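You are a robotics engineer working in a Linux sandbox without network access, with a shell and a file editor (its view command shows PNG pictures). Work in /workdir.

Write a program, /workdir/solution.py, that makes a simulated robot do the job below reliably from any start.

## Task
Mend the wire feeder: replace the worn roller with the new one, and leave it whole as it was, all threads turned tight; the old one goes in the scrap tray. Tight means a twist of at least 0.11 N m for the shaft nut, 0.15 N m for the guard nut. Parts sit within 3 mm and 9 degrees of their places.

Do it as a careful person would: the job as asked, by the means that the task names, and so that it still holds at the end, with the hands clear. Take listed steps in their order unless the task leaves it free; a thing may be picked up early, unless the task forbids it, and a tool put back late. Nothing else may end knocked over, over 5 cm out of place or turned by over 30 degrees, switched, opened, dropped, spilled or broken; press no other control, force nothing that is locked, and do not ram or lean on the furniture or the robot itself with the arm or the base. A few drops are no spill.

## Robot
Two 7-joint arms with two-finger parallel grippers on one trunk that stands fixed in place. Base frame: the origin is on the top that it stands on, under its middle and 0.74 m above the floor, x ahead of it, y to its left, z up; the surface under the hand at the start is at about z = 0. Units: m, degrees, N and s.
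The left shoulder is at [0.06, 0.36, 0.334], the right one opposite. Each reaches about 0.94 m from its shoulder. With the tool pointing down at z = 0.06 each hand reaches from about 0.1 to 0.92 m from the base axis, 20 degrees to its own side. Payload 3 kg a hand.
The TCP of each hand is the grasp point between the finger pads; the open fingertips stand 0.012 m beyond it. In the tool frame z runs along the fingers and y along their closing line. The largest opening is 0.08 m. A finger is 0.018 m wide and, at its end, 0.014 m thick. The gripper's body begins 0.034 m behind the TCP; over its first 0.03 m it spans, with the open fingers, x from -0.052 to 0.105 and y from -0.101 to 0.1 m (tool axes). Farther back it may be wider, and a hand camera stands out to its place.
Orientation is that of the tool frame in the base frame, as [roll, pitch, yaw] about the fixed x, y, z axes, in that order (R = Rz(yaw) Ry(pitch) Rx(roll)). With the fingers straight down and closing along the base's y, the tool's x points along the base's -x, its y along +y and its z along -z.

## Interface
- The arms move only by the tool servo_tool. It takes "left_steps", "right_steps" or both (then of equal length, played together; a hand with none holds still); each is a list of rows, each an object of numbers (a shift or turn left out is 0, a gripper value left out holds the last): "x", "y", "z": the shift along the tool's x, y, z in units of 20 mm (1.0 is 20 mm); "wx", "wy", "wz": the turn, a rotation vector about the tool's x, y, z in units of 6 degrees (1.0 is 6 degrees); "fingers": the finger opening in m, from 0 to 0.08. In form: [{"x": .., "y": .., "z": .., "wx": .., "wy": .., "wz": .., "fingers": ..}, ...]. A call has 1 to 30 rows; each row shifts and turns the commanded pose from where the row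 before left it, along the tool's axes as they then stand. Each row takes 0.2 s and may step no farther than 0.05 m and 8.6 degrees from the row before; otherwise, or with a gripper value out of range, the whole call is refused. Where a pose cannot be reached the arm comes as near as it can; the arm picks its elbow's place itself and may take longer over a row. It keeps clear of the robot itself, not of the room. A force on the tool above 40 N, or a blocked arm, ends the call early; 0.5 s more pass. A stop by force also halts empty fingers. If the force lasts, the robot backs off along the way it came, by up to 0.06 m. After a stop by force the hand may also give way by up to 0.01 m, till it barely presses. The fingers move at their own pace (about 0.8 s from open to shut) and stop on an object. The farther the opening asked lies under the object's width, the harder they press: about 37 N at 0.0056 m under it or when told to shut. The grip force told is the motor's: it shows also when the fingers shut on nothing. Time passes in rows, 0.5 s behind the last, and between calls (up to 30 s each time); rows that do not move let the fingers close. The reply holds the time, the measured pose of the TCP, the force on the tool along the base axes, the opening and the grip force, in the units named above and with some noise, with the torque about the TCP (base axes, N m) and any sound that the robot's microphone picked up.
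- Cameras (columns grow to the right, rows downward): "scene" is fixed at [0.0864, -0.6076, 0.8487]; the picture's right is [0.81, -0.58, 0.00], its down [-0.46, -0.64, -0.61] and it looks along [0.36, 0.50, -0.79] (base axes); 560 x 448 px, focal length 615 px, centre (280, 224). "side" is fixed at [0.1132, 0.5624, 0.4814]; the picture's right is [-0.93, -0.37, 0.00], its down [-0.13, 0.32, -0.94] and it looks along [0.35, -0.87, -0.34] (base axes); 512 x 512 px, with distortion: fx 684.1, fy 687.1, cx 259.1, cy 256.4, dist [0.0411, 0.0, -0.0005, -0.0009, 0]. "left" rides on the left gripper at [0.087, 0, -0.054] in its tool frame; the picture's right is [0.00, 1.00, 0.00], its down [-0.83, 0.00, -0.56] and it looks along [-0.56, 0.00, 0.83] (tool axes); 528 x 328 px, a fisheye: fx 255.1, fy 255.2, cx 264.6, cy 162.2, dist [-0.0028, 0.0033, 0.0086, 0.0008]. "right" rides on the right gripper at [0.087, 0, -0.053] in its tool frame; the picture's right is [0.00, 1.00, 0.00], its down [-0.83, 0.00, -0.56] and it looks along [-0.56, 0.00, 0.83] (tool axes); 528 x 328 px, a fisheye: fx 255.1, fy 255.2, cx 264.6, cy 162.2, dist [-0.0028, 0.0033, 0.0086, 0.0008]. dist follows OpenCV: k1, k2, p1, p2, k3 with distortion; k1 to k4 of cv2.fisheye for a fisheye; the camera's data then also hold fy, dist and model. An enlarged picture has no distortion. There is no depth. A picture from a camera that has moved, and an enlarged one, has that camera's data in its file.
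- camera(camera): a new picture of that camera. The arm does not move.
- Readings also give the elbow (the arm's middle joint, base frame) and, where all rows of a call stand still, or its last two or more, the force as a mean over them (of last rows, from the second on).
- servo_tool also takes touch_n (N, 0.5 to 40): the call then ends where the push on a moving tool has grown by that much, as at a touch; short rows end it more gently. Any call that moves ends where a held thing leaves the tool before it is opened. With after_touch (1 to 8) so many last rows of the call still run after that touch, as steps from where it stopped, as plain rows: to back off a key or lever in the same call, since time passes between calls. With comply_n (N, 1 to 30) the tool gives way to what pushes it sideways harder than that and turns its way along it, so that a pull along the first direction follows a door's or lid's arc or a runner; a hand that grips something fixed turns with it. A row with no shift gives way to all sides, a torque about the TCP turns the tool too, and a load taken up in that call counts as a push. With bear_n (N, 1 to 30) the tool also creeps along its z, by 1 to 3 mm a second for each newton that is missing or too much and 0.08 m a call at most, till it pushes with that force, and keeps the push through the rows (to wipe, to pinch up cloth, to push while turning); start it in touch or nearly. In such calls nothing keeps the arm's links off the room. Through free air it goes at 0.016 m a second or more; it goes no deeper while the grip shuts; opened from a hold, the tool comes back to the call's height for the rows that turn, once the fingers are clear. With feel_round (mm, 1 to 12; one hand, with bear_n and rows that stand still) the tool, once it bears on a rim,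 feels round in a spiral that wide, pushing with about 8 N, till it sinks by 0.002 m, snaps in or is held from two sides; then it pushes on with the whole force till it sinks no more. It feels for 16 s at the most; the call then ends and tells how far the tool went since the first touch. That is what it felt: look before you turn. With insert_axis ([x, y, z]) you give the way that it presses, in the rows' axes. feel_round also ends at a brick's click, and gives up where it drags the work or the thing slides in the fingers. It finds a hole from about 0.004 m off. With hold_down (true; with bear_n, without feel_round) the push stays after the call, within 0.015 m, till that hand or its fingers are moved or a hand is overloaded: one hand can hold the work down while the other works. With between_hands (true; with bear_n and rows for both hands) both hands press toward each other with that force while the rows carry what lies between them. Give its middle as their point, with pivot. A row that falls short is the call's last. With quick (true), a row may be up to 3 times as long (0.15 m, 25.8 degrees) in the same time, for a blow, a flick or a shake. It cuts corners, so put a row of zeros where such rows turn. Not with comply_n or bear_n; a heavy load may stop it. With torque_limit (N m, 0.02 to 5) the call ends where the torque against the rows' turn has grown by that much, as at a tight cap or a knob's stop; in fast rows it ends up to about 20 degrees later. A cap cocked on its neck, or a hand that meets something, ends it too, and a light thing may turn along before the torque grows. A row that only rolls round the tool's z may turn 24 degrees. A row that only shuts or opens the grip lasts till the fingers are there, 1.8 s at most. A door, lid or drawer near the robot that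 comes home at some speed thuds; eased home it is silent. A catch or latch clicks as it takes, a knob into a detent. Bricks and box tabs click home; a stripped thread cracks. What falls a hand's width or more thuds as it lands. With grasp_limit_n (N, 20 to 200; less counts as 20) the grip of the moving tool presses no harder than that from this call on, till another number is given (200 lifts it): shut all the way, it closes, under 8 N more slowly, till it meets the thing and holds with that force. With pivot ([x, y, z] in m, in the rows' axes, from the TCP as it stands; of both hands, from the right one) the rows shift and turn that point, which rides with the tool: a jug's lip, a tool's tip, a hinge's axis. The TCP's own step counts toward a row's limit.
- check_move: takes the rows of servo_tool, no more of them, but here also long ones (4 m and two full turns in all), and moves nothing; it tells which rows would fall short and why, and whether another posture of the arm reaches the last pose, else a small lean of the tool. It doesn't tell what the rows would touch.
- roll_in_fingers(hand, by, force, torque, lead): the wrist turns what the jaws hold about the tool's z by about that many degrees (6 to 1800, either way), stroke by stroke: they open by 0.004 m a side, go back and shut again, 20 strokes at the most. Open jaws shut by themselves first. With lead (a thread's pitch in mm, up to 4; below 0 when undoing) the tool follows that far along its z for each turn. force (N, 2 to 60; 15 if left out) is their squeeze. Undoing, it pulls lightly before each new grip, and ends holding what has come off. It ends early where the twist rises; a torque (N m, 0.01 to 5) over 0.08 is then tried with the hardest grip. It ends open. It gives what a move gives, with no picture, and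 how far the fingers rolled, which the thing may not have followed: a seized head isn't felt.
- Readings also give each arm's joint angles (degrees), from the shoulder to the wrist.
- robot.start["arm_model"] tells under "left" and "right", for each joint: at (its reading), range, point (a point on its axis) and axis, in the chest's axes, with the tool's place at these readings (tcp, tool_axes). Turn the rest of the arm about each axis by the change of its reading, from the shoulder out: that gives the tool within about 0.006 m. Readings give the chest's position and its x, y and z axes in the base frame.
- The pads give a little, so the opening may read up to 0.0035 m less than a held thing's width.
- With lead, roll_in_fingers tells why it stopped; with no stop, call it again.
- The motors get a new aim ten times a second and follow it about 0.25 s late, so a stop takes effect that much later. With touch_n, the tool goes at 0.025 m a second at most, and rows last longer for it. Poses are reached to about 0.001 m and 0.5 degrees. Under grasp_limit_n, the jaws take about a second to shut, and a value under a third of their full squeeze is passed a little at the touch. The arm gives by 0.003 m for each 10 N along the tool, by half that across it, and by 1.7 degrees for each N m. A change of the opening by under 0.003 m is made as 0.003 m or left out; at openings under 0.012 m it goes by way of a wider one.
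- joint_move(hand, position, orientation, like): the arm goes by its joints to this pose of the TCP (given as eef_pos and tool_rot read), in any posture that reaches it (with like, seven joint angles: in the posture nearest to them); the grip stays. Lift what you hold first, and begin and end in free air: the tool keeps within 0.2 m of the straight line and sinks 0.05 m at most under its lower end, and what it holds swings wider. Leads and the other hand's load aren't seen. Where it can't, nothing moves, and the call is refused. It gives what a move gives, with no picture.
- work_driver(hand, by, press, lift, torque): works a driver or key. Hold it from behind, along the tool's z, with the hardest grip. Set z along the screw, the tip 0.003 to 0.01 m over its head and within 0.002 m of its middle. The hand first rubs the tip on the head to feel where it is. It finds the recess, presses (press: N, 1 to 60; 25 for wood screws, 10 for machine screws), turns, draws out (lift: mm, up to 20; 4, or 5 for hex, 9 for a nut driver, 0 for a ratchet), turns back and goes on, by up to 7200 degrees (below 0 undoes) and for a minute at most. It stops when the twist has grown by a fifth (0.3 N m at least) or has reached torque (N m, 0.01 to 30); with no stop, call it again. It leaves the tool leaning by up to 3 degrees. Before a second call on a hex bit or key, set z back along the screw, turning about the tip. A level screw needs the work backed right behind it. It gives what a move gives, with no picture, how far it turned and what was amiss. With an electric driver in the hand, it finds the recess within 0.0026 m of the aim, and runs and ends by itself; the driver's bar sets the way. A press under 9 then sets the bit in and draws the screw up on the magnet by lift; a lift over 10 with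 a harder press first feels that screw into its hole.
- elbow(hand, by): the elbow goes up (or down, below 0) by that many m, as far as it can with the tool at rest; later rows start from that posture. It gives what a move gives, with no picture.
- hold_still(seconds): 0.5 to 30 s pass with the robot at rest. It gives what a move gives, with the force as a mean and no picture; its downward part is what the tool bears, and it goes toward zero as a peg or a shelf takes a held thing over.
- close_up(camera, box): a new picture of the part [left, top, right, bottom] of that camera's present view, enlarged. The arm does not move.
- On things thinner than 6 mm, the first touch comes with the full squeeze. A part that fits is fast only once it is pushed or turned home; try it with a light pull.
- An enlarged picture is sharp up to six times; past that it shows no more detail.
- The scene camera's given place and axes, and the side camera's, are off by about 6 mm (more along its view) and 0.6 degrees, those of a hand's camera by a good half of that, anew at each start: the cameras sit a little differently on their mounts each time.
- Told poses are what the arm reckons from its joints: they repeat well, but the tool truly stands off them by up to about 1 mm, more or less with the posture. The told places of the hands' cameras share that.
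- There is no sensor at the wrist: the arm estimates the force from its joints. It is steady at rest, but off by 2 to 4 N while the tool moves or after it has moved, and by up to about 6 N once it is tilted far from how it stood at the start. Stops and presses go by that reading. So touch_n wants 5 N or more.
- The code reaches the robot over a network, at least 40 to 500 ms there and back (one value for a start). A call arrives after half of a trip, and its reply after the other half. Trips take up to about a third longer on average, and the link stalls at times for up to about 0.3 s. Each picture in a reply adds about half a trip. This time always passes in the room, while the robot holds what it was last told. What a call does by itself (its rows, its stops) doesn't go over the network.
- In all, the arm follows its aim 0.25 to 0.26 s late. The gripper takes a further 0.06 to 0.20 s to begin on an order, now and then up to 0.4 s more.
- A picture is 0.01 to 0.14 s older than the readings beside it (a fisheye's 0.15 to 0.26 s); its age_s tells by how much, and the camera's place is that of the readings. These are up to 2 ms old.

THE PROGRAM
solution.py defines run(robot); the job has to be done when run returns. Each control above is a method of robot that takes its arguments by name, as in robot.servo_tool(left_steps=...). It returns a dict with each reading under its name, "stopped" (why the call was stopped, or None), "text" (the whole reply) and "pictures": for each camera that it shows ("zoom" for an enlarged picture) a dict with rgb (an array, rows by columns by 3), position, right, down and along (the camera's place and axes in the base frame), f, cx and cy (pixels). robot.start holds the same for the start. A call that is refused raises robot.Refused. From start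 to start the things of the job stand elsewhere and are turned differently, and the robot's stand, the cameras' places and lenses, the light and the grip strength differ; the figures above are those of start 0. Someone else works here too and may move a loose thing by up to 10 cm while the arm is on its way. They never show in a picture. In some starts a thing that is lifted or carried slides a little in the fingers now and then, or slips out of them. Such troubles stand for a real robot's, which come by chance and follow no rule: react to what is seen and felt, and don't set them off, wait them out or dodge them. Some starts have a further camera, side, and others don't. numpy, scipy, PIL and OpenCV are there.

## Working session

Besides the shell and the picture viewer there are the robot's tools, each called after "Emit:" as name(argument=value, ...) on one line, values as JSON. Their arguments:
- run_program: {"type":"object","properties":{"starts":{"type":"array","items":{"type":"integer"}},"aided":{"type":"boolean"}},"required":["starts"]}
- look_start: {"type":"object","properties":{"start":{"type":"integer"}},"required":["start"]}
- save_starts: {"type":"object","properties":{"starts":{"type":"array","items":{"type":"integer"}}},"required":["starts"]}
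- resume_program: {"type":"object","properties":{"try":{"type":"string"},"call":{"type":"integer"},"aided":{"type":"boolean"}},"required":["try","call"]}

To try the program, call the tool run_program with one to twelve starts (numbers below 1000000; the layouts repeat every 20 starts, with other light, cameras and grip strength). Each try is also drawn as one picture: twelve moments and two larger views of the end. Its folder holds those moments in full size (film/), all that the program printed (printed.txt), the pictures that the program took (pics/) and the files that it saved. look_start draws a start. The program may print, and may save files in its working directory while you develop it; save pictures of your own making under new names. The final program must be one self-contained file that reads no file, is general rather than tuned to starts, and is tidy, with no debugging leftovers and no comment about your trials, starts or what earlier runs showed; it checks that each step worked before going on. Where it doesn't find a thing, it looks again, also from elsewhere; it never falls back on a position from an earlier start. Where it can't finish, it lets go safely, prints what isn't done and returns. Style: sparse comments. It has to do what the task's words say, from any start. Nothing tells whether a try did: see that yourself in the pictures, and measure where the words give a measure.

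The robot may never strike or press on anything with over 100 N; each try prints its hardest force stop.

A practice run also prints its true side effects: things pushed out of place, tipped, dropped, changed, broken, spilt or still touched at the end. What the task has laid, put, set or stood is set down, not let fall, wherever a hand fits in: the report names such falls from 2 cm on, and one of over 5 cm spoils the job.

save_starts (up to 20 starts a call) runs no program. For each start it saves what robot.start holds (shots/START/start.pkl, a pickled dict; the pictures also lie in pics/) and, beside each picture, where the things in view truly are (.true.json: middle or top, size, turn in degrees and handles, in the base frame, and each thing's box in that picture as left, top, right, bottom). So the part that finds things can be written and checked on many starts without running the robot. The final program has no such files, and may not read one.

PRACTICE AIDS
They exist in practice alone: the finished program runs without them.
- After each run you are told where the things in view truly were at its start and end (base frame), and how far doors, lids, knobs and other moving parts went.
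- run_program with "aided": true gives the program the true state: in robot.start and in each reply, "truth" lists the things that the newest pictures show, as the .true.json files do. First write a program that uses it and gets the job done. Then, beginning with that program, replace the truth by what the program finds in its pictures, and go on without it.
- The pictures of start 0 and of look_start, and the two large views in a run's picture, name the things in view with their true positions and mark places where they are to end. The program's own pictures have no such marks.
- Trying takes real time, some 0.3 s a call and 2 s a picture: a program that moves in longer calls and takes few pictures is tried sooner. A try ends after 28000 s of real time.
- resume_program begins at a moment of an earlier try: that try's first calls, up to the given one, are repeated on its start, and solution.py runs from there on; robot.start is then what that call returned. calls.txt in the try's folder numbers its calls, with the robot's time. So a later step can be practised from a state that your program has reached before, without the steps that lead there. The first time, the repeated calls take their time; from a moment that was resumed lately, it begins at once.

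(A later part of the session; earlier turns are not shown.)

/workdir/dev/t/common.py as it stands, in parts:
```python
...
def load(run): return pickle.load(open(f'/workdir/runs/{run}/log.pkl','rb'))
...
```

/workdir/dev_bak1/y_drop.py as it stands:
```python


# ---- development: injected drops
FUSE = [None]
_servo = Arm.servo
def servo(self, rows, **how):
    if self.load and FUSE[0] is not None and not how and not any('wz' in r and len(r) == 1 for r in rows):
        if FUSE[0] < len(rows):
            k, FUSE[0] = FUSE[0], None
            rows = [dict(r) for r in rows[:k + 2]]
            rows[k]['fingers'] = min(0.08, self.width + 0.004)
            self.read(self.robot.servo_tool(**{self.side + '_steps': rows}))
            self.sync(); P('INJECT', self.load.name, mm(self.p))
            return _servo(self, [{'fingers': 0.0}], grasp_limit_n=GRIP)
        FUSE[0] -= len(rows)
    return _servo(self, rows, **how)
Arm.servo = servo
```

```bash
cd /workdir; sed -n 1,360p dev/g_job.py
```

```text
class Job:
    def __init__(self, robot):
        self.parts = make_parts()
        self.guard_nut, self.guard, self.yoke, self.shaft_nut, self.collar, self.worn, self.new = self.parts
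        self.new.state = 'lost'
        self.room = Room(self.parts)
        self.left, self.right = Arm(robot, 'left', self.room), Arm(robot, 'right', self.room)
        self.first_views = self.first_shift = None
        self.fitted, self.tried = [], []

    def use(self, arm):
        """Clears the way for one arm."""
        (self.left if arm is self.right else self.right).stand_by()
        return arm

    # Looking

    def overviews(self, arm, shift):
        views = []
        for p, yaw in OVERVIEWS:
            arm.rise(0.3)
            arm.hover(np.add(p, shift), facing(yaw), fingers=0.08)
            views.append(arm.look())
        return views

    def balance(self, arm, views):
        """Takes the table's colour as the camera's white."""
        samples = [view.sample(grid((0.25, -0.1), 0.2, 0.005, 0)) for view in views]
        table = np.median(np.concatenate([rgb[seen] for rgb, seen in samples]), axis=0)
        arm.white = table if arm.white is None else table * arm.white
        for view in views:
            view.rgb /= table

    def survey(self):
        arm, room = self.use(self.left), self.room
        for shift in SHIFTS:
            views = self.overviews(arm, shift)
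            self.balance(arm, views)
            score, room.shaft, room.yaw = find_feeder(views)
            if score < 0.25 or not (self.measure_feeder() or self.measure_feeder()):
                continue
            for view in views:
                view.mount(arm.fix)
            score, room.tray, room.tray_yaw = find_tray(views, WORK, 0.35)
            if score > 0.5:
                break
        else:
            raise Stuck('the feeder and the tray were not both found')
        for part in self.parts[:-1]:
            self.seated(part)
        room.chart(table_map(views))
        self.first_views, self.first_shift = views, shift
        self.search(self.new)

    def measure_feeder(self):
        arm, room = self.left, self.room
        deck, views = room.on_feeder((*PLATE[0], DECK)), []
        for yaw in (-180, -90, 0):
            R = facing(room.yaw + yaw, 10)
            arm.hover(deck - R @ (EYE + 0.225 * GAZE), R)
            views.append(arm.look(deck, 0.09))
        fit, shaft, yaw, fix = fit_deck(views, room.shaft, room.yaw, arm.fix)
        if fit > 0.4:
            room.shaft, room.yaw, arm.fix = shaft, yaw, fix
        return fit > 0.62

    def seated(self, part):
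        part.state, part.p, part.R = 'seated', self.room.on_feeder(part.seat), turn('z', self.room.yaw)

    def inspect(self, arm, part, near, span):
        """Looks for a part that stands within span of a place; notes where it is if it's there."""
        near = at(near, self.room.floor(near))
        view = arm.look(near + UP * part.height / 2, span + part.reach + 0.006)
        yaw = heading(part.R)
        turns = [turn('z', yaw + a) for a in range(-90, 90, 6)] if part.plan else [np.eye(3)]
        score, p, R = match_outline(view, part, near, span, turns, 0.0006)
        if score < 0.42:
            return False
        turns = [turn('z', a) @ R for a in range(-4, 5)] if part.plan else [R]
        score, p, R = match_outline(view, part, p, 0.002, turns, 0.0002)
        if part is self.new:
            score, top, yaw = match_square(view, p + UP * part.height, 0.005)
            p, R = at(top, p[2]), turn('z', yaw)
        if score > 0.55:
            part.lay(p, R)
        return score > 0.55

    def look_round(self, arm, p, radius):
        """Three pictures of a place, from sides as far apart as can be had."""
        room, options, views = self.room, [], []
        prisms = room.prisms(None)
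        inward = [at(q - p, 0) / max(apart(q, p), 0.001) for q in (arm.base, room.shaft)]
        for yaw in range(-180, 180, 30):
            R = facing(yaw)
            shifts = [0.04 * R[:, 0], 0 * UP] + [k * way for way in inward for k in (0.06, 0.12)]
            for cost, shift in zip((0, 0.3, 1, 2, 1.1, 2.1), shifts):
                for z in (max(TRAVEL, p[2] + 0.13), 0.24):
                    tcp = at(p, z) + shift
                    eye = tcp + R @ EYE
                    ahead = R.T @ (p - eye) / np.linalg.norm(p - eye)
                    if ahead @ GAZE < 0.8 or ahead[0] < -0.72 or room.gap(tcp + hand_shape(0.08) @ R.T, prisms) < 0.01:
                        continue
                    sight = p + np.linspace(0.05, 0.5, 14)[:, None] * (eye - p)
                    blocked = room.off_feeder(p) > 0 and room.gap(sight, prisms[:len(FITTINGS)]) < 0.004
                    strain = abs(arm.wrist_for(tcp, R) - arm.wrist_middle)
                    if strain < 150 and 0.24 < apart(tcp, arm.base) < 0.79:
                        options.append((cost + 10 * z + 4 * blocked + strain / 300, eye, tcp, R))
        while options and len(views) < 3:
            options.sort(key=lambda o: o[0] + sum(5 * ramp(apart(o[1], view.p), 0.17, 0.0) for view in views))
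            _, _, tcp, R = options.pop(0)
            if arm.reaches((at(tcp, max(tcp[2], arm.p[2])), R)) and arm.hover(tcp, R, fingers=0.08):
                views.append(arm.look(p, radius))
        return views

    def locate(self, part, near, span):
        """How well the part is seen within span of a place, lying any way round (above 0: surely), and its pose."""
        room = self.room
        near = at(near, room.floor(near) + 0.015)
        views = self.look_round(self.use(self.left), near, span + part.radius + 0.016)
        if len(views) < 2:
            return -1.0, None, None
        score, p, R = fit_pose(views, part, near, span, lambda points: room.relief(points, part, -0.0015))
        solid = max(part.opaque, key=np.ptp)
        inside = p + (0.7 * solid + 0.3 * solid.mean(0)) @ R.T
        hue = blend(views, inside[None], grey if part.plan or part is self.new else part.tone).mean()
        return score - np.interp(part.radius, (0.008, 0.012, 0.035), (0.62, 0.55, 0.46)) - 0.5 * (hue < 0.35), p, R

    def classify(self, part):
        """Notes it where a part that was found sits on its pin or stands on the table."""
        room, p, tilt = self.room, part.p, tilt_of(part.R)
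        middle, seat = p + part.R[:, 2] * part.height / 2, room.on_feeder(part.seat)
        raised = middle[2] - part.height / 2 - seat[2]
        aligned = not part.plan or abs(wrap(heading(part.R) - room.yaw, part.period)) < 6
        if apart(middle, seat) < 0.003 and aligned and tilt < 12 and -0.003 < raised < 0.003 + THREAD * bool(part.tight):
            self.seated(part)
            part.p[2] += np.clip(raised, 0, THREAD * bool(part.tight))
        elif part is not self.yoke and tilt < 14 and middle[2] - part.height / 2 < room.floor(p) + 0.003 < DECK:
            part.lay(at(middle, room.floor(p)), turn('z', heading(part.R)))

    def lookalikes(self, part, views):
        """Places on the table where the views show something of the part's colour and shape."""
        room = self.room
        turns = [turn('z', a) for a in range(0, 180, 30)] if part.plan else [np.eye(3)]
        free = (room.table > 0) & (room.relief(MAP, part, 0.003) < 0.005)
        found = []
        for view in views * 2:
            allowed = lambda points: on_map(free, points) & ~room.hides(view.p, points)
            score, p, _ = match_outline(view, part, at(WORK, 0), 0.42, turns, 0.0015, allowed)
            free &= apart(MAP, p) > 0.02
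            found.append((score, p))
        return [p for score, p in sorted(found, key=lambda f: -f[0]) if score > 0.25][:4]

    def newcomers(self, part, views):
        """Places where the views show something that wasn't there at first."""
        room = self.room
        known = (room.relief(MAP, part, 0.008) > 0.01) & (room.off_feeder(MAP) > 0.008)
        deck = slab(MAP, room.on_feeder(PLATE[0]), np.add(PLATE[1], 0.015), room.yaw) < 0
        change = change_map(self.first_views, views) * np.where(known, 0.3, 1) * ~deck * (room.unknown < 0.03)
        for _ in range(4):
            p = MAP[np.unravel_index(change.argmax(), change.shape)]
            if change.max() > 0.03:
                yield p
            change[apart(MAP, p) < 0.025 + part.radius / 2] = 0

    def places(self, part):
        """Where to look for a lost part, and how far round, the likeliest place first."""
        room, arm, last = self.room, self.left, part.p
        span, deck = 0.018 + part.radius / 3, (room.on_feeder(PLATE[0]), 0.07)
        if last is None:
            yield from ((p, span) for p in self.lookalikes(part, self.first_views))
        else:
            fell_on_feeder = room.off_feeder(last) < 0.01
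            yield deck if fell_on_feeder else (last, span + 0.01)
            yield from ((p, span) for p in self.newcomers(part, self.overviews(arm, self.first_shift)))
            yield (last, span + 0.01) if fell_on_feeder else deck
        for shift in SHIFTS[1:]:
            yield from ((p, span) for p in self.lookalikes(part, self.overviews(arm, shift)))

    def search(self, part):
        """Finds a lost part; failing a sure sighting, a fair one near its last place is left to the jaws to prove."""
        part.state, best = 'lost', (-0.13, None, None)
        for near, span in self.places(part):
            score, p, R = self.locate(part, near, span)
            if score > 0:
                break
            if p is not None and part.p is not None:
                score -= 0.5 * apart(p, part.p)
            best = max(best, (score, p, R), key=lambda sighting: sighting[0])
        else:
            _, p, R = best
        if p is None:
            raise Stuck(f'the {part.name} was not found')
        part.lay(p, R)
        self.classify(part)

    def still_there(self, arm, part):
        view = arm.look(part.middle(), part.reach + 0.012)
        if part is self.new:
            score, p, _ = match_square(view, part.p + UP * part.height, 0.008)
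        else:
            score, p, _ = match_outline(view, part, part.p, 0.008, [part.R], 0.0004)
        return score > 0.4 and apart(p, part.p) < 0.003

    # Taking and setting down

    def hardship(self, arm, p, R, opening, prisms):
        wrist, strain = apart(p - 0.2 * R[:, 2], arm.base), abs(arm.wrist_for(p, R) - arm.wrist_middle)
        if strain > 158 or not 0.22 < wrist < 0.82:
            return np.inf
        hand = p + hand_shape(opening) @ R.T
        gap = self.room.gap(hand, prisms)
        crowded = min(apart(hand, other.base).min() for other in (self.left, self.right))
        repeats = sum(np.linalg.norm(p - q) < 0.008 and angle(R, S) < 14 for q, S in self.tried)
        return (np.inf if gap < 0.001 else max(0.0, 0.008 - gap) * 500) + ramp(strain, 120, 160) + 3 * (
            ramp(wrist, 0.77, 0.8) + ramp(wrist, 0.32, 0.27) + 2 * ramp(crowded, 0.17, 0.12) + repeats)

    def choose(self, arm, options, skip, limit=50):
        """The best of the (cost, place, turn, opening) options that is clear of the room and in reach."""
        prisms, failed = self.room.prisms(skip), []
        queue = sorted((option[0], k, False) for k, option in enumerate(options))
        while queue and queue[0][0] < np.inf and len(failed) < limit:
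            cost, k, weighed = heapq.heappop(queue)
            p, R, opening = options[k][1:4]
            if not weighed:
                heapq.heappush(queue, (cost + self.hardship(arm, p, R, opening, prisms), k, True))
            elif not any(np.trace(R.T @ S) > 2.975 and apart(p, q) < 0.015 for q, S in failed):
                corners = [*arm.detour(arm.p, p), p]
                high = max(arm.aim_p[2], self.room.headroom(arm.p, *corners))
                if arm.reaches((at(arm.aim_p, high), arm.aim_R), *((at(q, high), R) for q in corners), (p, R)):
                    return options[k][1:]
                failed.append((p, R))
        return None

    def fits_seat(self, part, twist):
        """Whether a part held like this goes on with the hand's usual turn over the feeder."""
        R = facing(-90) @ twist
        return R[2, 2] > 0.997 and abs(wrap(heading(R), part.period)) < 3

    def grasps(self, part):
        """Grips across the part's axis; those that leave it least askew when it's set down cost least."""
        stands, options = part.stands(), []
        for a in part.sides or range(-180, 180, 6 if stands else 15):
            for pitch in range(-24, 49, 6) if stands or part is self.guard else range(-180, 180, 6):
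                R = part.R @ facing(a, pitch)
                lean = 180 - tilt_of(R)
                if lean > 50 or abs(R[2, 1]) > 0.7:
                    continue
                p = part.middle() - PINCH * R[:, 2]
                p[2] += np.clip(self.room.floor(p) + 0.0017 - (p + hand_shape(part.width) @ R.T)[:, 2].min(), 0, 0.008)
                upright = wrap(pitch, 180) if len(part.solids) == 1 else pitch
                cost = lean / 12 + abs(wrap(heading(R) - self.room.yaw - part.hand_yaw)) / 180 + 4 * abs(R[2, 1])
                if stands:
                    cost += 6 * (not self.fits_seat(part, R.T @ part.R))
                else:
                    cost += abs(upright - np.clip(upright, *LEANS)) / 4 + abs(upright) / (5 if part is self.yoke else 30)
                options += [(cost, p, R, min(part.width + 0.014, 0.08)), (cost + 1, p, R, part.width + 0.007)]
                if not stands and lean < 25:
                    options += [(cost + 3, p + at(R[:, 0], 0) * k, R, part.width + 0.007) for k in (-0.005, 0.005)]
        return options

    def drags(self, part):
        """Ways to draw a part into the open, with the shut fingertips on its top."""
        room, moves, options = self.room, [], []
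        points, prisms = part.p + part.wires[0, ::3] @ part.R.T, room.prisms(part)
        centre, low, high = points.mean(0), points[:, 2].min(), points[:, 2].max()
        top = at(points[points[:, 2] > high - 0.002].mean(0), high)
        around = grid(centre, 0.21, 0.0015, 0)
        heights = room.relief(around, part, -0.001)
        under = lambda q: on_map(heights, q, around[0, 0], 0.0015)
        for way, length in product(range(0, 360, 15), (0.015, 0.03, 0.06, 0.09)):
            travel = turn('z', room.yaw + way)[:, 0] * length
            swept, end = points + np.linspace(0.005 / length, 1, 12)[:, None, None] * travel, centre + travel
            if (under(swept) > swept[..., 2] + 0.003).any() or on_map(room.table, end) < part.radius + 0.02:
                continue
            near, far = (under(grid(end, half, half / 12, 0)) - low for half in (part.radius + 0.018, 0.105))
            falls = under(end + travel * 0.012 / length) < low - 0.012
            moves.append((40 * np.mean(near > 0.004) + 20 * np.mean(far > 0.04) + 10 * length + 20 * falls, travel))
        moves.sort(key=lambda move: move[0])
        for yaw, pitch in product(range(0, 360, 30), (0, 20, -20)):
            R = facing(room.yaw + yaw, pitch)
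            hand = hand_shape(0.0) @ R.T
            tip = hand[hand[:, 2] < hand[:, 2].min() + 0.001].mean(0)
            for (cost, travel), aside in product(moves[:8], (0, 0.005)):
                p = top - tip + travel * aside / np.linalg.norm(travel)
                if all(room.gap(p + k * travel + hand, prisms) > 0.001 for k in (0, 0.5, 1)):
                    options.append((cost + abs(pitch) / 10 + 200 * aside, p, R, 0.0, travel))
        return options

    def drag(self, arm, part):
        """Moves a part out of a place where the jaws can't get round it; tells whether it could try."""
        plan = 0.28 < apart(part.p, arm.base) < 0.79 and self.choose(arm, self.drags(part), part)
        if not plan:
            return False
        p, R, opening, travel = plan
        self.tried.append((p, R))
        arm.hover(p, R, fingers=opening)
        if not arm.creep(p[2] + 0.008, step=0.004, touch=8) and arm.creep(p[2] - 0.006, step=0.001):
            arm.go(arm.aim_p + travel, R, step=0.003, bear_n=4)
            arm.sync()
        arm.rise()
        self.search(part)
        return True

    def close_on(self, arm, part):
        arm.grip()
        if not arm.holds(part):
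            return False
        p, R = part.p + arm.R[:, 1] * ((arm.p - part.middle()) @ arm.R[:, 1]), part.R
        if len(part.solids) == 1 and R[:, 2] @ arm.R[:, 2] > 0:
            p, R = p + R[:, 2] * part.height, R @ turn('x', 180)
        part.offset, part.twist = arm.R.T @ (p - arm.p), arm.R.T @ R
        part.state, arm.load = 'held', part
        return True

    def pick(self, arm, part):
        """Takes a loose part, following it if it's moved meanwhile; tells whether it was taken."""
        plan = self.choose(self.use(arm), self.grasps(part), part)
        if plan is None:
            if self.drag(arm, part):
                return False
            raise OutOfReach(f'the {part.name} is out of reach')
        p, R, opening = plan
        arm.hover(p, R, fingers=opening)
        if part.stands():
            was, turned = part.p, heading(part.R)
            if arm.white is None:
                self.balance(arm, [arm.look()])
            self.inspect(arm, part, was, 0.012)
            if apart(part.p, was) > 0.006 or abs(wrap(heading(part.R) - turned, part.period)) > 2.5:
                return False
            p = p + part.p - was
        way = UP - R[:, 1] * R[2, 1]
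        arm.go(p + way * (0.038 if part.stands() else 0.06), R, step=0.02)
        checked = any(np.linalg.norm(p - q) < 0.006 for q, _ in self.tried)
        if checked or not part.stands() or self.still_there(arm, part):
            arm.creep(p[2], step=0.004, touch=8, way=way)
            if arm.p[2] < p[2] + 0.003 and self.close_on(arm, part):
                if self.room.off_feeder(p) < 0:
                    self.draw_up(arm, part)
                return True
            arm.grip(opening)
        self.tried.append((p, R))
        arm.creep(p[2] + 0.038, step=0.005, touch=15, way=way)
        self.search(part)
        return False

    def set_down(self, arm, part, plan):
        """Lets the held part go once it rests where planned; tells whether it did."""
        p, R, opening = plan
        if not arm.carry(p, R) or not arm.go(at(p, min(arm.aim_p[2], p[2] + 0.04)), R, step=0.02):
            return False
        if arm.creep(p[2] + 0.012, step=0.005, touch=8) or not arm.creep(p[2] - 0.008, step=0.001):
            return False
        part.lay(arm.p + arm.R @ part.offset, arm.R @ part.twist)
        arm.grip(opening)
        arm.rise()
        if tilt_of(part.R) < 5 and part is not self.yoke:
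            part.lay(at(part.p, self.room.floor(part.p)), turn('z', heading(part.R)))
```

```bash
cd /workdir; sed -n 361,700p dev/g_job.py; cat dev/mk.sh
```

```text
        else:
            self.search(part)
        return True

    def resting(self, part, spot, R):
        """The TCP's place when the held part rests on a spot."""
        turned = R @ part.twist
        return at(spot, self.room.floor(spot) + part.lift(turned)) - R @ part.offset

    def park(self, arm, part, *others):
        """Sets the held part down on the table, as nearly upright as the hand can lean."""
        upright = pitch_of(part.twist.T)
        spots = self.room.free_spots({arm, *others}, part)
        for pitch in sorted({np.clip(upright, *np.multiply(LEANS, k)) for k in (1, 0.7, 0.4, 0)}, key=lambda a: abs(a - upright)):
            for spot, yaw in spots:
                options = []
                for a in part.sides or range(-180, 180, 15):
                    R = facing(yaw + a, pitch)
                    cost = abs(arm.wrist_for(spot, R) - arm.wrist_for(arm.p, arm.R)) / 180
                    options.append((cost, self.resting(part, spot, R), R, min(part.width + 0.012, 0.08)))
                plan = self.choose(arm, options, part, 4)
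                if plan and self.set_down(arm, part, plan):
                    return
        raise Stuck(f'there is no room to set the {part.name} down')

    def take(self, part):
        """Gets a loose part into the left hand, with the right one's help where it lies out of reach."""
        for _ in range(8):
            try:
                if part.state != 'loose' or self.pick(self.left, part):
                    return
            except OutOfReach:
                self.fetch(part)
        raise Stuck(f'the {part.name} could not be picked up')

    def stand_up(self, part):
        for _ in range(6):
            if part.state != 'loose' or part.stands():
                return
            self.take(part)
            if part.state == 'held':
                self.park(self.left, part)
        raise Stuck(f'the {part.name} could not be stood up')

    def find_tray_again(self, arm):
        room = self.room
        self.use(arm)
        way = at(room.tray - arm.base, 0)
        p = at(arm.base, 0.28) + way * np.clip(np.linalg.norm(way), 0.36, 0.7) / np.linalg.norm(way)
        for yaw in (0, 90, -90):
            arm.hover(p, facing(arm.bearing(p) + 180 * (np.linalg.norm(way) > 0.7 or np.linalg.norm(way) < 0.36) + yaw))
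            score, tray, tray_yaw = find_tray([arm.look()], room.tray, 0.13)
            if score > 0.6:
                room.tray, room.tray_yaw = tray, tray_yaw
                return
        raise Stuck('the tray was not found')

    def put_in_tray(self, arm, part):
        room = self.room
        level, bearing = pitch_of(part.twist.T), arm.bearing(room.tray)
        options = []
        for shift in ((0, 0), (0.018, 0), (-0.018, 0), (0.018, 0.012), (-0.018, 0.012), (0.018, -0.012), (-0.018, -0.012)):
            spot = room.tray + turn('z', room.tray_yaw) @ [*shift, 0]
            for tilt in (0, 12, -12, 22, -22, 32, -32):
                lean = turn('z', bearing) @ turn('y', tilt) @ turn('z', -bearing)
                for yaw in range(0, 360, 15):
                    R = lean @ facing(room.tray_yaw + yaw, level)
                    options.append((abs(tilt) / 12 + 50 * np.hypot(*shift), self.resting(part, spot, R), R, part.width + 0.008))
        plan = self.choose(arm, options, part)
        if plan is None:
            raise OutOfReach('the tray is out of reach')
        return self.set_down(arm, part, plan)

    def scrap(self, arm, part):
        for _ in range(8):
            if part.state == 'held' or self.pick(arm, part):
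                placed = self.put_in_tray(arm, part)
                if placed and part.stands() and not self.inspect(arm, part, part.p, 0.012):
                    self.search(part)
                self.find_tray_again(arm)
                if placed and self.room.off_tray(part.p) < -0.012:
                    part.state = 'scrapped'
                    return
        raise Stuck(f'the {part.name} does not stay in the tray')

    # Work on the feeder

    def seat_pose(self, part, yaw=None):
        yaw = self.room.yaw + part.hand_yaw if yaw is None else yaw
        return self.room.on_feeder(part.seat) + UP * (part.waist + PINCH), facing(yaw)

    def reach_for(self, arm, part, yaw=None):
        p, R = self.seat_pose(part, yaw)
        p[2] += part.p[2] - part.seat[2]
        if not arm.hover(p, R, fingers=min(part.width + 0.012, 0.08)):
            raise Stuck(f'the {part.name} is out of reach')
        arm.go(at(p, part.p[2] + part.height + 0.024), R, step=0.02)
        return not arm.creep(p[2], step=0.005, touch=8)

    def lift_off(self, arm, part):
        for _ in range(3):
            if self.reach_for(arm, part) and self.close_on(arm, part):
                self.draw_up(arm, part)
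                return
            arm.grip(part.width + 0.014)
        raise Stuck(f'the {part.name} could not be taken off')

    def draw_up(self, arm, part):
        """Lifts the held part off its pin, a little to the side where it catches. One that jams is pressed back down."""
        foot, low = arm.aim_p + self.leeway(part) / 2, arm.p[2] - 0.012
        clear = part.tip + 0.004 + part.lift(arm.R @ part.twist) - (arm.R @ part.offset)[2]
        for shift in (0, 0.001, -0.0007, 0.002, -0.0015, 0):
            arm.go(foot + turn('z', self.room.yaw) @ [shift, 0, 0], touch_n=20)
            if not arm.creep(max(clear, arm.p[2] + 0.004), touch=12):
                return
            foot[2] = max(foot[2], arm.p[2] - 0.003)
        self.tried.append((arm.p, arm.R))
        arm.creep(low, touch=10)
        arm.grip(part.width + 0.008)
        part.state = 'lost'
        if apart(part.middle(), self.room.on_feeder(part.seat)) < 0.006:
            self.height_of(arm, part)
        raise Slipped(part)

    def leeway(self, part):
        """The yoke passes close by the shaft nut, so it's kept to its pins' far side."""
        return turn('z', self.room.yaw) @ [0.001 * (part is self.yoke), 0, 0]

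    def unscrew(self, arm, nut):
        if not self.reach_for(arm, nut, arm.easy_yaw(nut.p) - STROKE / 2):
            raise Stuck(f'the {nut.name} could not be gripped')
        p = arm.aim_p.copy()
        for _ in range(16):
            if not self.close_on(arm, nut):
                raise Stuck(f'the {nut.name} could not be gripped')
            z = arm.p[2]
            arm.wind(STROKE / 2, -PULL)
            if arm.p[2] > z + 0.7 * PULL and arm.force[2] > -4:
                self.draw_up(arm, nut)
                return
            nut.state, nut.p[2] = 'seated', min(nut.p[2] + STROKE / 360 * LEAD, nut.seat[2] + THREAD)
            arm.grip(nut.width + 0.01)
            arm.go(at(p, nut.p[2] + nut.waist + PINCH), touch_n=20)
            arm.wind(-STROKE / 2)
        raise Stuck(f'the {nut.name} does not come off')

    def slide_on(self, arm, part):
        """Lowers the held part over its pin, down to its seat or to the start of its thread."""
        rest = at(self.room.on_feeder(part.seat), part.seat[2] + THREAD * bool(part.tight))
        R = turn('z', self.room.yaw) @ part.twist.T if part is self.yoke else self.seat_pose(part)[1]
        goal = rest - R @ part.offset
        if not (self.choose(arm, [(0, goal, R, 0.078)], part) if part is self.yoke else self.fits_seat(part, part.twist)):
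            return False
        start = goal + UP * (part.tip - rest[2] + 0.008) + self.leeway(part)
        if not arm.carry(start, R):
            return False
        for shift in (0, 0.003, -0.003):
            aside = R[:, 0] * [shift, shift, 0]
            arm.go(start + aside + UP * 0.004, R, step=0.015)
            if part is self.yoke and not arm.creep(start[2] - 0.011):
                arm.go(arm.aim_p - self.leeway(part), touch_n=10)
            for _ in range(3):
                arm.creep(goal[2] - 0.004)
                if arm.p[2] < goal[2] + 0.0016:
                    return True
                arm.servo([{'z': 0.0}] * 5, bear_n=8, feel_round=2 if part is self.yoke else 3, insert_axis=(-R[2]).tolist())
                arm.sync()
                # The part may have slid down in the fingers, so the hand stops a little early.
                if 'two sides' in (arm.stopped or '') and arm.p[2] < goal[2] + 0.007:
                    return True
            arm.go(at(arm.aim_p, start[2]), step=0.005)
        return False

    def twist_of(self, arm, idle):
        """Drags the shut jaws round the knurl of a nut that is home; gives the peak torque over the idle one."""
        torques = []
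        for _ in range(24):
            arm.roll(5)
            torques.append(arm.torque[2])
        ripple = np.mean(np.array(torques) * np.exp(1j * np.radians(60 * np.arange(24))))
        return np.mean(torques) - idle + 2 * abs(ripple)

    def screw_down(self, arm, nut):
        home, idle = self.seat_pose(nut)[0], []
        p = at(arm.aim_p, home[2] + THREAD)
        arm.wind(-STROKE / 2, 0.0015)
        for stroke in range(16):
            idle.append(arm.torque[2])
            arm.grip(nut.width + 0.01)
            p[2] = max(p[2] - STROKE / 360 * LEAD, home[2])
            arm.go(p, touch_n=20)
            arm.wind(STROKE / 2)
            if not self.close_on(arm, nut):
                nut.state = 'lost'
                raise Slipped(nut)
            if stroke * STROKE >= 360 * THREAD / LEAD and self.twist_of(arm, np.mean(idle[:8])) > nut.tight + 0.02:
                return
            arm.wind(-STROKE / 2, 0.001)
        raise Stuck(f'the {nut.name} does not get tight')

    def height_of(self, arm, part):
        """How far over its seat the part's foot is, by a touch on its top."""
        p, R = self.seat_pose(part)
        z = part.seat[2] + part.height + 0.012
        arm.rise(0.14)
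        arm.go(at(p, max(arm.aim_p[2], 0.14)), R, fingers=0.01 if part.tip > z - 0.012 else 0.0)
        if not arm.creep(z + 0.01, step=0.005, touch=8):
            arm.creep(z - 0.005)
        height = arm.p[2] - z
        arm.rise()
        return height

    def persist(self, step, part):
        """Does a step, and goes on with it from where the part lands if it slips."""
        for _ in range(8):
            try:
                if part.state == 'lost':
                    self.search(part)
                if part is not self.yoke:
                    self.stand_up(part)
                return step(part)
            except Slipped:
                continue
        raise Stuck(f'the {part.name} keeps slipping')

    def remove(self, part):
        arm = self.use(self.right if part is self.yoke else self.left)
        for _ in range(5):
            if part.state == 'seated':
                (self.unscrew if part.tight else self.lift_off)(arm, part)
            elif part.state == 'loose' and self.room.off_feeder(part.middle()) < 0:
                self.pick(arm, part)
            else:
                break
        else:
            raise Stuck(f'the {part.name} could not be taken off')
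        if part is self.worn:
            try:
                self.scrap(arm, part)
            except OutOfReach:
                if arm.load:
                    self.park(arm, part, self.right)
        elif part is self.yoke:
            arm.stand_by()
        elif arm.load:
            self.park(arm, part)

    def fetch(self, part):
        """The right hand brings a part into the left one's reach, putting the yoke back meanwhile."""
        busy = self.right.load is self.yoke
        if busy:
            self.persist(self.fit, self.yoke)
        try:
            if self.pick(self.right, part):
                self.park(self.right, part, self.left)
        except Slipped:
            self.search(part)
        if busy:
            self.persist(self.remove, self.yoke)

    def fit(self, part):
        for _ in range(8):
            arm = self.use(self.right if self.right.load is part else self.left)
            if part is not self.yoke:
                self.stand_up(part)
            self.take(part)
            if part.state == 'seated':
                if not (self.reach_for(arm, part) and self.close_on(arm, part)):
                    self.search(part)
                    continue
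                arm.creep(arm.p[2] - 0.004, touch=10)
            elif not self.slide_on(arm, part):
                self.park(arm, part, self.left)
                continue
            self.seated(part)
            if part.tight:
                self.screw_down(arm, part)
            arm.grip(part.width + 0.01)
            self.seated(part)
            if abs(self.height_of(arm, part)) < 0.002:
                return
            self.search(part)
        raise Stuck(f'the {part.name} does not go on')

    def finish_scrapping(self, part):
        if part.state != 'scrapped':
            self.scrap(self.right, part)

    def work(self):
        self.survey()
        for part in self.parts[:-1]:
            self.persist(self.remove, part)
        for part in (self.new, *self.parts[4::-1]):
            self.persist(self.fit, part)
            self.fitted.append(part)
        self.persist(self.finish_scrapping, self.worn)

    def let_go(self, arm):
        """Leaves a held part on its pin if it's there, else on the table, and takes the hand clear."""
        part = arm.load
        with suppress(Stuck, Slipped):
            foot = arm.p + arm.R @ part.offset if part else None
            if part and (foot[2] > part.tip or apart(foot, self.room.on_feeder(part.seat)) > 0.005):
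                self.park(self.use(arm), part)
        with suppress(Slipped):
            if arm.load and arm.p[2] > TRAVEL:
                arm.hover(self.room.on_feeder(PLATE[0]), arm.aim_R)
            if arm.load:
                arm.creep(PINCH + 0.008, step=0.004)
        arm.grip(arm.width + 0.012)
        arm.stand_by()

    def undone(self):
        steps = [f'fit the {part.name}' for part in (self.new, *self.parts[4::-1]) if part not in self.fitted]
        return steps + ['put the worn roller in the tray'] * (self.worn.state != 'scrapped')


def run(robot):
    job = Job(robot)
    try:
        job.work()
    except (Stuck, robot.Refused) as trouble:
        print(f'Stopped: {trouble}. Not done: {", ".join(job.undone())}.')
        for arm in sorted((job.left, job.right), key=lambda arm: arm.p[2]):
            with suppress(robot.Refused):
                job.let_go(arm)
    else:
        job.left.stand_by()
        job.right.stand_by()
        print('The feeder is mended.')
cd /workdir/dev; cat a_head.py b_view.py c_find.py d_part.py e_arm.py f_room.py g_job.py > ../solution.py
for k in "$@"; do cat $k.py >> ../solution.py; done
python3 -m pyflakes ../solution.py 2>/dev/null | grep -v redefin; python3 -m py_compile ../solution.py
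```

```bash
cd /workdir; ls runs/047_start301; cat dev/lg.sh; grep -n -i "guard" runs/047_start301/log.txt | grep -v "guard nut" | cut -c1-220 | head -40
```

```text
calls.txt
film
film.png
log.pkl
log.txt
pics
printed.txt
solution.py
# usage: lg.sh run from_pattern [n]
sed -n "/$2/,\$p" /workdir/runs/$1/log.txt | grep -v "roll -\?[0-9]\|close_on L .* nut -> True\|^ *File\|^    [a-z]\|\^^\|Traceback" | sed 's/  */ /g; s/\[ /[/g; s/ \]/]/g' | cut -c1-${4:-170} | head -${3:-40}
39: 188.5  > remove guard #98
41: 205.2   close_on L guard -> True | tcp [ 318.  -230.3  116.3] F [-0.9 -1.1  1.5] w 0.0133 | est [ 317.8 -230.2   95. ] 0 t0 held true [ 318 -230  106] y-90.0 t0
43: 209.2   draw_up L guard -> None | tcp [ 318.2 -229.8  135.8] F [ 1.1 -0.8 -1.6] w 0.0133 | est [ 317.8 -230.2   95. ] 0 t0 held true [ 318 -229  126] y-90.0 t0
44: 209.2   > park L guard #104
45: 209.2    choose L [2] guard 4 -> ([250.1  54.   21.3] y0/p-0 0.0253)
49: 227.1    set_down L guard ([250.1  54.   21.3] y0/p-0 0.0253) -> True | tcp [250.3  53.8 170.5] F [ 0.6 -1.1  0.6] w 0.0252 | est [250.1  53.1   0. ] 90 t0 loose true [250  53  11] y0.0 t0
252: 968.7  > fit guard #493
253: 968.7   > pick L guard #493
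254: 968.7    choose L [52] guard -> ([250.1  53.1  21. ] y-180/p0 0.0273)
255: 975.8    inspect L guard [250.1  53.1   0. ] 0.0120 -> True | est [249.7  52.5   0. ] 90 t0 loose true [250  53  11] y0.0 t0
256: 980.1    still_there L guard -> True | tcp [249.6  52.3  59.5] F [0.2 0.8 0.8] w 0.027 | est [249.7  52.5   0. ] 90 t0 loose true [250  53  11] y0.0 t0
258: 984.8    close_on L guard -> True | tcp [249.5  52.3  21.2] F [0.2 0.4 1.5] w 0.0133 | est [249.7  52.5   0. ] 90 t0 held true [250  52  11] y0.0 t0
260: 984.8   > slide_on L guard #502
266:1010.9   height_of L guard -> 0.0004 | tcp [ 317.9 -230.   169.9] F [0.4 0.  0.5] w 0.0 | est [ 317.8 -230.2   95. ] 0 t0 seated true [ 318 -230  106] y90.0 t0
```

```bash
cd /workdir; cat dev/z_dbg.py; cat dev/y_drop.py; cat shots/0/*scene*.true.json | head -80
```

```text
# ---- development logging
import pickle, traceback, time as _time
_f = open('log.txt', 'w')
LOG, TRUTH, NOW, DEPTH = [], {}, [0.0], [0]
TRUE_NAME = {'guard': 'roller guard', 'yoke': 'pressure yoke', 'collar': 'shaft collar'}
np.set_printoptions(precision=4, suppress=True, linewidth=250)
def P(*a): print('%6.1f' % NOW[0], ' ' * DEPTH[0], *a, file=_f, flush=True)
def mm(v): return (np.asarray(v) * 1000).round(1)
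class Spy:
    def __init__(self, robot): self._r = robot; self.start = robot.start; self.Refused = robot.Refused; self.n = 0; self.upd(robot.start)
    def fill(self):
        for side in ('left', 'right'): self.start['pictures'].setdefault(side, dict(f=255.1, cx=264.6, cy=162.2, rgb=np.zeros((328, 528, 3))))
        return self
    def upd(self, r):
        NOW[0] = r.get('time', NOW[0])
        for t in r.get('truth') or []:
            t['c'] = np.array(t.get('centre', t.get('top'))); t['t'] = NOW[0]; TRUTH[t['name']] = t
    def __getattr__(self, name):
        def call(**kw):
            self.n += 1
            r = getattr(self._r, name)(**kw); self.upd(r)
            if name == 'check_move':
                if 'short' in r['text']: P('   no reach:', r['text'][29:110])
            elif r.get('stopped') and ('as much as was asked' not in r['stopped']): P('   #%d' % self.n, name, 'STOP', r['stopped'][:150])
            return r
        return call
def tr(part):
    t = TRUTH.get(TRUE_NAME.get(part.name, part.name))
    return 'true %s y%s t%s' % (mm(t['c']).astype(int), t['yaw'], t.get('tilt')) if t else 'true ?'
def brief(a):
    if isinstance(a, Part): return a.name
    if isinstance(a, Arm): return a.side[0].upper()
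    if isinstance(a, np.ndarray): return 'y%.0f/p%.0f' % (heading(a), pitch_of(a)) if a.ndim == 2 else str(mm(a))
    if isinstance(a, tuple): return '(' + ' '.join(map(brief, a)) + ')'
    if isinstance(a, list): return '[%d]' % len(a)
    if isinstance(a, float): return '%.4f' % a
    return str(a)
def spy(cls, name, enter=False):
    f = getattr(cls, name)
    def g(self, *a, **k):
        if enter: P('>', name, *map(brief, a), '#%d' % SPY.n)
        DEPTH[0] += 1
        try: r = f(self, *a, **k)
        finally: DEPTH[0] -= 1
        arm = next((x for x in (self, *a) if isinstance(x, Arm)), None); part = next((x for x in a if isinstance(x, Part)), None)
        if not enter or r is not None:
            P(name, *([] if enter else map(brief, a)), '->', brief(r), *(['| tcp', mm(arm.p), 'F', arm.force, 'w', arm.width] if arm and name not in ('choose', 'inspect') else []), *(['| est', mm(part.p), '%.0f t%.0f %s' % (heading(part.R), tilt_of(part.R), part.state), tr(part)] if part and part.p is not None and name != 'choose' else []))
        return r
    setattr(cls, name, g)
for n in ('remove', 'fit', 'fetch', 'search', 'pick', 'slide_on', 'unscrew', 'screw_down', 'scrap', 'park', 'locate', 'drag'): spy(Job, n, True)
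for n in ('measure_feeder', 'inspect', 'choose', 'close_on', 'set_down', 'twist_of', 'height_of', 'still_there', 'draw_up', 'find_tray_again'): spy(Job, n)
spy(Arm, 'creep'); spy(Arm, 'swing_to'); spy(Arm, 'carry')
_look = Arm.look
def look(self, *a):
    v = _look(self, *a)
    pic = dict(v.pic); pic['rgb'] = cv2.imencode('.jpg', pic['rgb'], [1, 95])[1]
    LOG.append(dict(t=NOW[0], n=SPY.n, pic=pic, R=self.R.copy(), p=self.p.copy(), w=self.width, fix=self.fix.copy(), white=np.ones(3) if self.white is None else self.white.copy(), side=self.side, args=a, truth={k: dict(t) for k, t in TRUTH.items()}))
    return v
Arm.look = look
_roll = Arm.roll
def roll(self, by, first=0.0):
    z = self.p[2]; _roll(self, by, first)
    if abs(by) > 100 and self.width < 0.027: P('roll %d dz %.1f' % (by, (self.p[2] - z) * 1e3), mm(self.p), 'F', self.force, 'Tz', self.torque[2], 'w', self.width, self.q.round().astype(int), *[tr(p) for p in (JOB.guard_nut, JOB.shaft_nut) if apart(JOB.room.on_feeder(p.seat), self.p) < 0.01])
Arm.roll = roll
_cl = Arm.check_load
def check_load(self):
    try: _cl(self)
    except Slipped as e: P('SLIP', e.args[0].name, mm(e.args[0].p)); print('slip', e.args[0].name, 'z%d' % (e.args[0].p[2] * 1e3), end='; '); raise
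Arm.check_load = check_load
_fp = fit_pose
def fit_pose(views, part, near, span, relief):
    s, p, R = r = _fp(views, part, near, span, relief)
    P('fit_pose %d views %.2f' % (len(views), s), mm(p + R[:, 2] * part.height / 2), 't%.0f' % tilt_of(R), tr(part)); return r
_se = Job.search
def search(self, part):
    first = part.p is None; _se(self, part)
    if not first: print('found', part.name, mm(part.p - self.room.shaft).astype(int), 't%.0f' % tilt_of(part.R), end='; ')
Job.search = search
_run, _init, _work = run, Job.__init__, Job.work
def init(self, robot):
    global JOB
    JOB = self; _init(self, robot)
def work(self):
    try: _work(self)
    except Exception: P(traceback.format_exc()); raise
Job.__init__, Job.work = init, work
def run(robot):
    global SPY
    SPY = Spy(robot).fill()
    try: _run(SPY)
    except Exception as e:
        P(traceback.format_exc()); print('CRASH', repr(e), end='')
    finally:
        P('end', mm(JOB.room.shaft) if JOB.room.shaft is not None else None, JOB.room.yaw); pickle.dump(LOG, open('log.pkl', 'wb'))


# ---- development: injected drops
FUSE = dict(t=None, z=None, part=None, left=4, p=0.3, only=None, rng=None)
_servo = Arm.servo
def servo(self, rows, **how):
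    F = FUSE
    if F['rng'] is None: F['rng'] = np.random.default_rng(int(SPY.start['pictures']['scene']['rgb'].sum()) if 'scene' in SPY.start['pictures'] else 0)
    if not self.load:
        if F['part'] == self.side: F['part'] = None
    elif F['part'] != self.side and 'z' in rows[-1] and 'x' in rows[-1]:
        F['part'], F['z'] = self.side, self.p[2]
        ok = F['left'] > 0 and (F['only'] is None or self.load.name in F['only']) and F['rng'].random() < F['p']
        F['t'] = F['rng'].uniform(0.3, 4.5) if ok else None
    if self.load and F['t'] is not None and F['part'] == self.side and 'bear_n' not in how:
        z = self.p[2]
        for k, r in enumerate(rows):
            z += self.R[2] @ [r.get(a, 0) * 0.02 for a in 'xyz']
            if z > F['z'] + 0.012: F['z'] = -1
            if F['z'] < 0: F['t'] -= 0.2
            if F['t'] < 0:
                F['t'] = None; F['left'] -= 1
                rows = [dict(r) for r in rows[:k + 2]]
                rows[k]['fingers'] = min(0.08, self.width + 0.004)
                self.read(self.robot.servo_tool(**{self.side + '_steps': rows}))
                self.sync(); P('INJECT', self.load.name, mm(self.p)); print('inj', end=' ')
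                return _servo(self, [{'fingers': 0.0}], grasp_limit_n=GRIP)
        if F['z'] < 0: F['t'] -= 0.6
    return _servo(self, rows, **how)
Arm.servo = servocat: 'shots/0/*scene*.true.json': No such file or directory
```

```bash
cd /workdir; ls shots | head -30; ls shots/0 shots/0/pics 2>/dev/null; python3 - <<'E'
import json,glob
f=sorted(glob.glob('/workdir/shots/0/**/*.true.json',recursive=True))
print(f)
d=json.load(open(f[0]))
for t in (d if isinstance(d,list) else d.get('things',d)): print(t)
E
cat runs/047_start301/printed.txt
```

```text
0
1
10
11
12
13
14
15
16
17
18
19
2
3
4
5
6
7
8
9
shots/0:
pics
start.pkl

shots/0/pics:
000_left.json
000_left.png
000_left.true.json
000_right.json
000_right.png
000_right.true.json
000_scene.json
000_scene.png
000_scene.true.json
000_side.json
000_side.png
000_side.true.json
['/workdir/shots/0/pics/000_left.true.json', '/workdir/shots/0/pics/000_right.true.json', '/workdir/shots/0/pics/000_scene.true.json', '/workdir/shots/0/pics/000_side.true.json']
{'name': 'new roller', 'centre': [0.288, -0.252, 0.008], 'size': [0.038, 0.038, 0.016], 'yaw': 86.0, 'tilt': 0, 'foot_top_z': [0.0, 0.016], 'box': [128, -61, 163, -29]}
{'name': 'shaft collar', 'centre': [0.368, -0.13, 0.069], 'size': [0.016, 0.016, 0.008], 'yaw': -90.0, 'tilt': 0, 'foot_top_z': [0.065, 0.073]}
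{'name': 'pressure yoke', 'centre': [0.395, -0.13, 0.06], 'size': [0.07, 0.03, 0.03], 'yaw': -90.0, 'tilt': 0, 'foot_top_z': [0.045, 0.076], 'box': [188, -3, 247, 23]}
{'name': 'roller guard', 'centre': [0.368, -0.13, 0.106], 'size': [0.12, 0.056, 0.022], 'yaw': -90.0, 'tilt': 0, 'foot_top_z': [0.095, 0.117], 'box': [155, -36, 266, 18]}
{'name': 'shaft nut', 'centre': [0.368, -0.13, 0.082], 'size': [0.023, 0.023, 0.018], 'yaw': -90.0, 'tilt': 0, 'foot_top_z': [0.073, 0.091], 'box': [207, -21, 226, -1]}
{'name': 'guard nut', 'centre': [0.368, -0.178, 0.109], 'size': [0.024, 0.024, 0.019], 'yaw': -90.0, 'tilt': 0, 'foot_top_z': [0.099, 0.118], 'box': [157, -20, 184, 5]}
{'name': 'worn roller', 'centre': [0.368, -0.13, 0.057], 'size': [0.038, 0.038, 0.016], 'yaw': -90.0, 'tilt': 0, 'foot_top_z': [0.049, 0.065], 'box': [205, -24, 235, -1]}
{'name': 'scrap', 'top': [0.377, -0.346, 0.004], 'size': [0.104, 0.084], 'yaw': -15.0}
{'name': 'spool nut', 'centre': [0.38, 0.0, 0.098], 'size': [0.031, 0.031, 0.015], 'yaw': -90.0, 'tilt': 0, 'foot_top_z': [0.091, 0.106], 'box': [310, -15, 343, 14]}
{'name': 'wire spool', 'centre': [0.38, 0.0, 0.068], 'size': [0.097, 0.097, 0.045], 'yaw': -90.0, 'tilt': 0, 'foot_top_z': [0.045, 0.09], 'box': [279, -42, 370, 43]}
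{'name': 'feeder leaflet', 'centre': [0.623, -0.209, 0.133], 'size': [0.42, 0.193, 0.265], 'yaw': -88.0, 'tilt': 0, 'foot_top_z': [0.0, 0.265], 'box': [41, 86, 329, 287]}
{'name': 'scrap tray', 'centre': [0.377, -0.346, 0.015], 'size': [0.11, 0.09, 0.03], 'yaw': -15.0, 'tilt': 0, 'foot_top_z': [0.0, 0.03], 'box': [58, -30, 139, 64]}
inj slip guard nut z58; found guard nut [-141  131    0] t0; inj slip yoke z92; found yoke [17  2 65] t20; inj slip yoke z37; found yoke [ 104 -120    1] t58; inj slip worn roller z119; found worn roller [ 0  0 49] t0; found worn roller [ -46 -188    4] t0; The feeder is mended.
```

View /workdir/runs/047_start301/film.png

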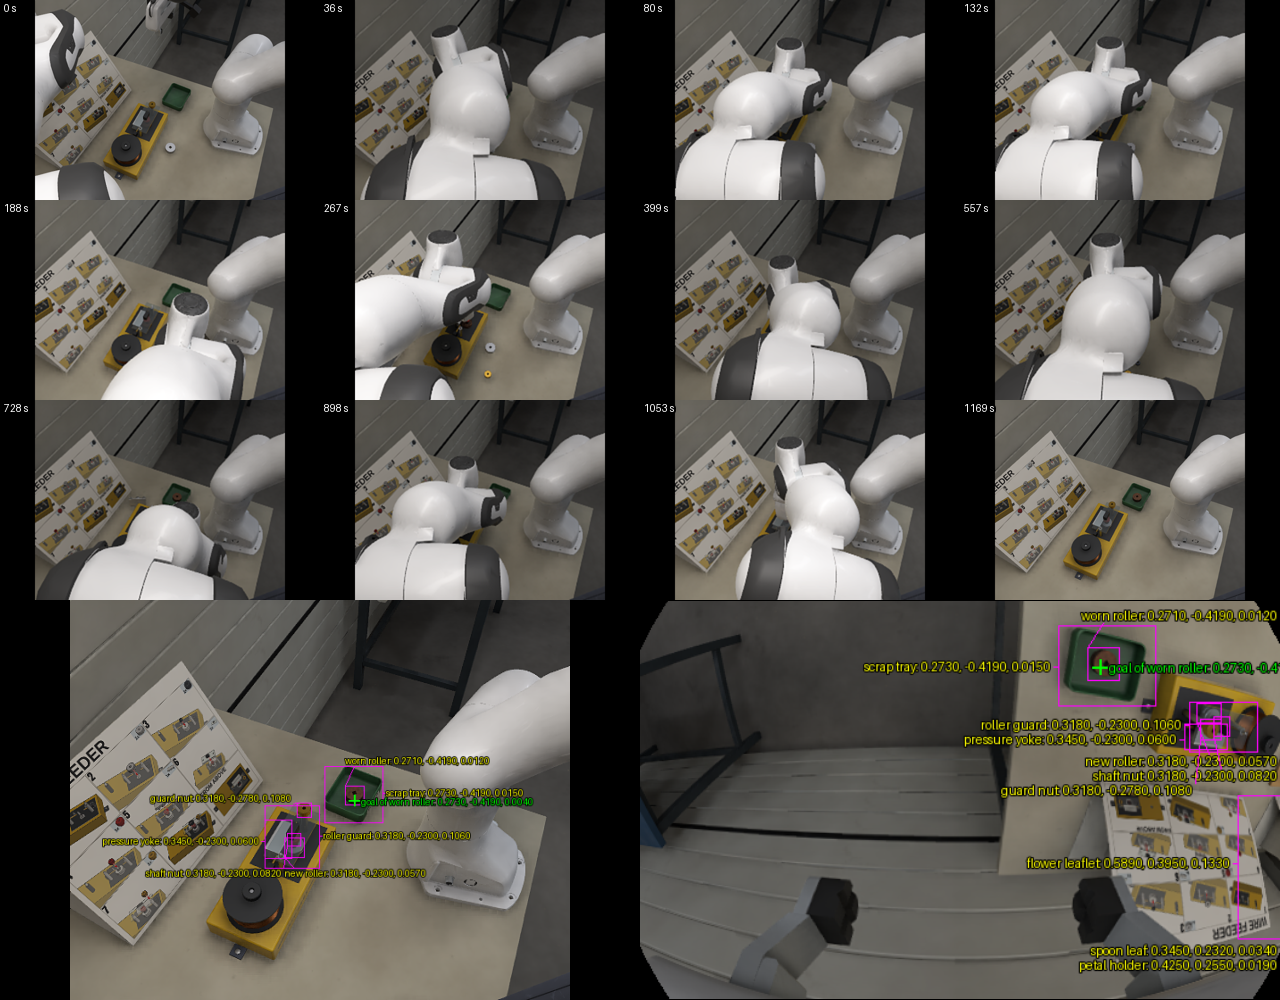

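```bash
cd /workdir; cat runs/047_start311/printed.txt; echo; grep -n "INJECT" runs/047_start311/log.txt; bash dev/lg.sh 047_start311 "> fit guard nut" 14 200; echo ======; cat runs/047_start318/printed.txt; echo; grep -n "INJECT" runs/047_start318/log.txt; bash dev/lg.sh 047_start318 "> fit yoke" 30 200
```

```text
inj slip guard nut z150; Stopped: the guard nut was not found. Not done: fit the new roller, fit the collar, fit the shaft nut, fit the yoke, fit the guard, fit the guard nut, put the worn roller in the tray.

32: 151.3      INJECT guard nut [ 297.3 -217.5  170.2]
======
inj slip yoke z112; found yoke [92 10 13] t87; inj slip collar z31; found collar [-164   -4    0] t0; Stopped: the yoke is out of reach. Not done: fit the yoke, fit the guard, fit the guard nut.

58: 215.8    INJECT yoke [ 386.4 -178.3  147.5]
177: 587.5     INJECT collar [ 226.8 -135.6   44.9]
 779.0 > fit yoke #467
 779.0 > pick L yoke #467
 779.0 choose L [96] yoke -> None
 779.0 > drag L yoke #467
 779.0 choose L [0] yoke -> None
 779.0 drag -> False | tcp [368.3 -130.5 169.9] F [1.3 0. 0.5] w 0.0 | est [460.9 -120.1 13.8] 4 t87 loose true [476 -119 15] y-86.0 t91
 779.0 > fetch yoke #467
 779.0 > pick R yoke #467
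 784.4 choose R [96] yoke -> None
 784.4 > drag R yoke #469
 784.4 choose R [0] yoke -> None
 784.4 drag -> False | tcp [299.7 -620.6 380.4] F [1. -1.4 -0.6] w 0.077 | est [460.9 -120.1 13.8] 4 t87 loose true [476 -119 15] y-86.0 t91
<run_path>.OutOfReach: the yoke is out of reach

During handling of the above exception, another exception occurred:

<run_path>.OutOfReach: the yoke is out of reach

 787.2 end [368.1 -130.5 0.] -0.20835346821810183
```

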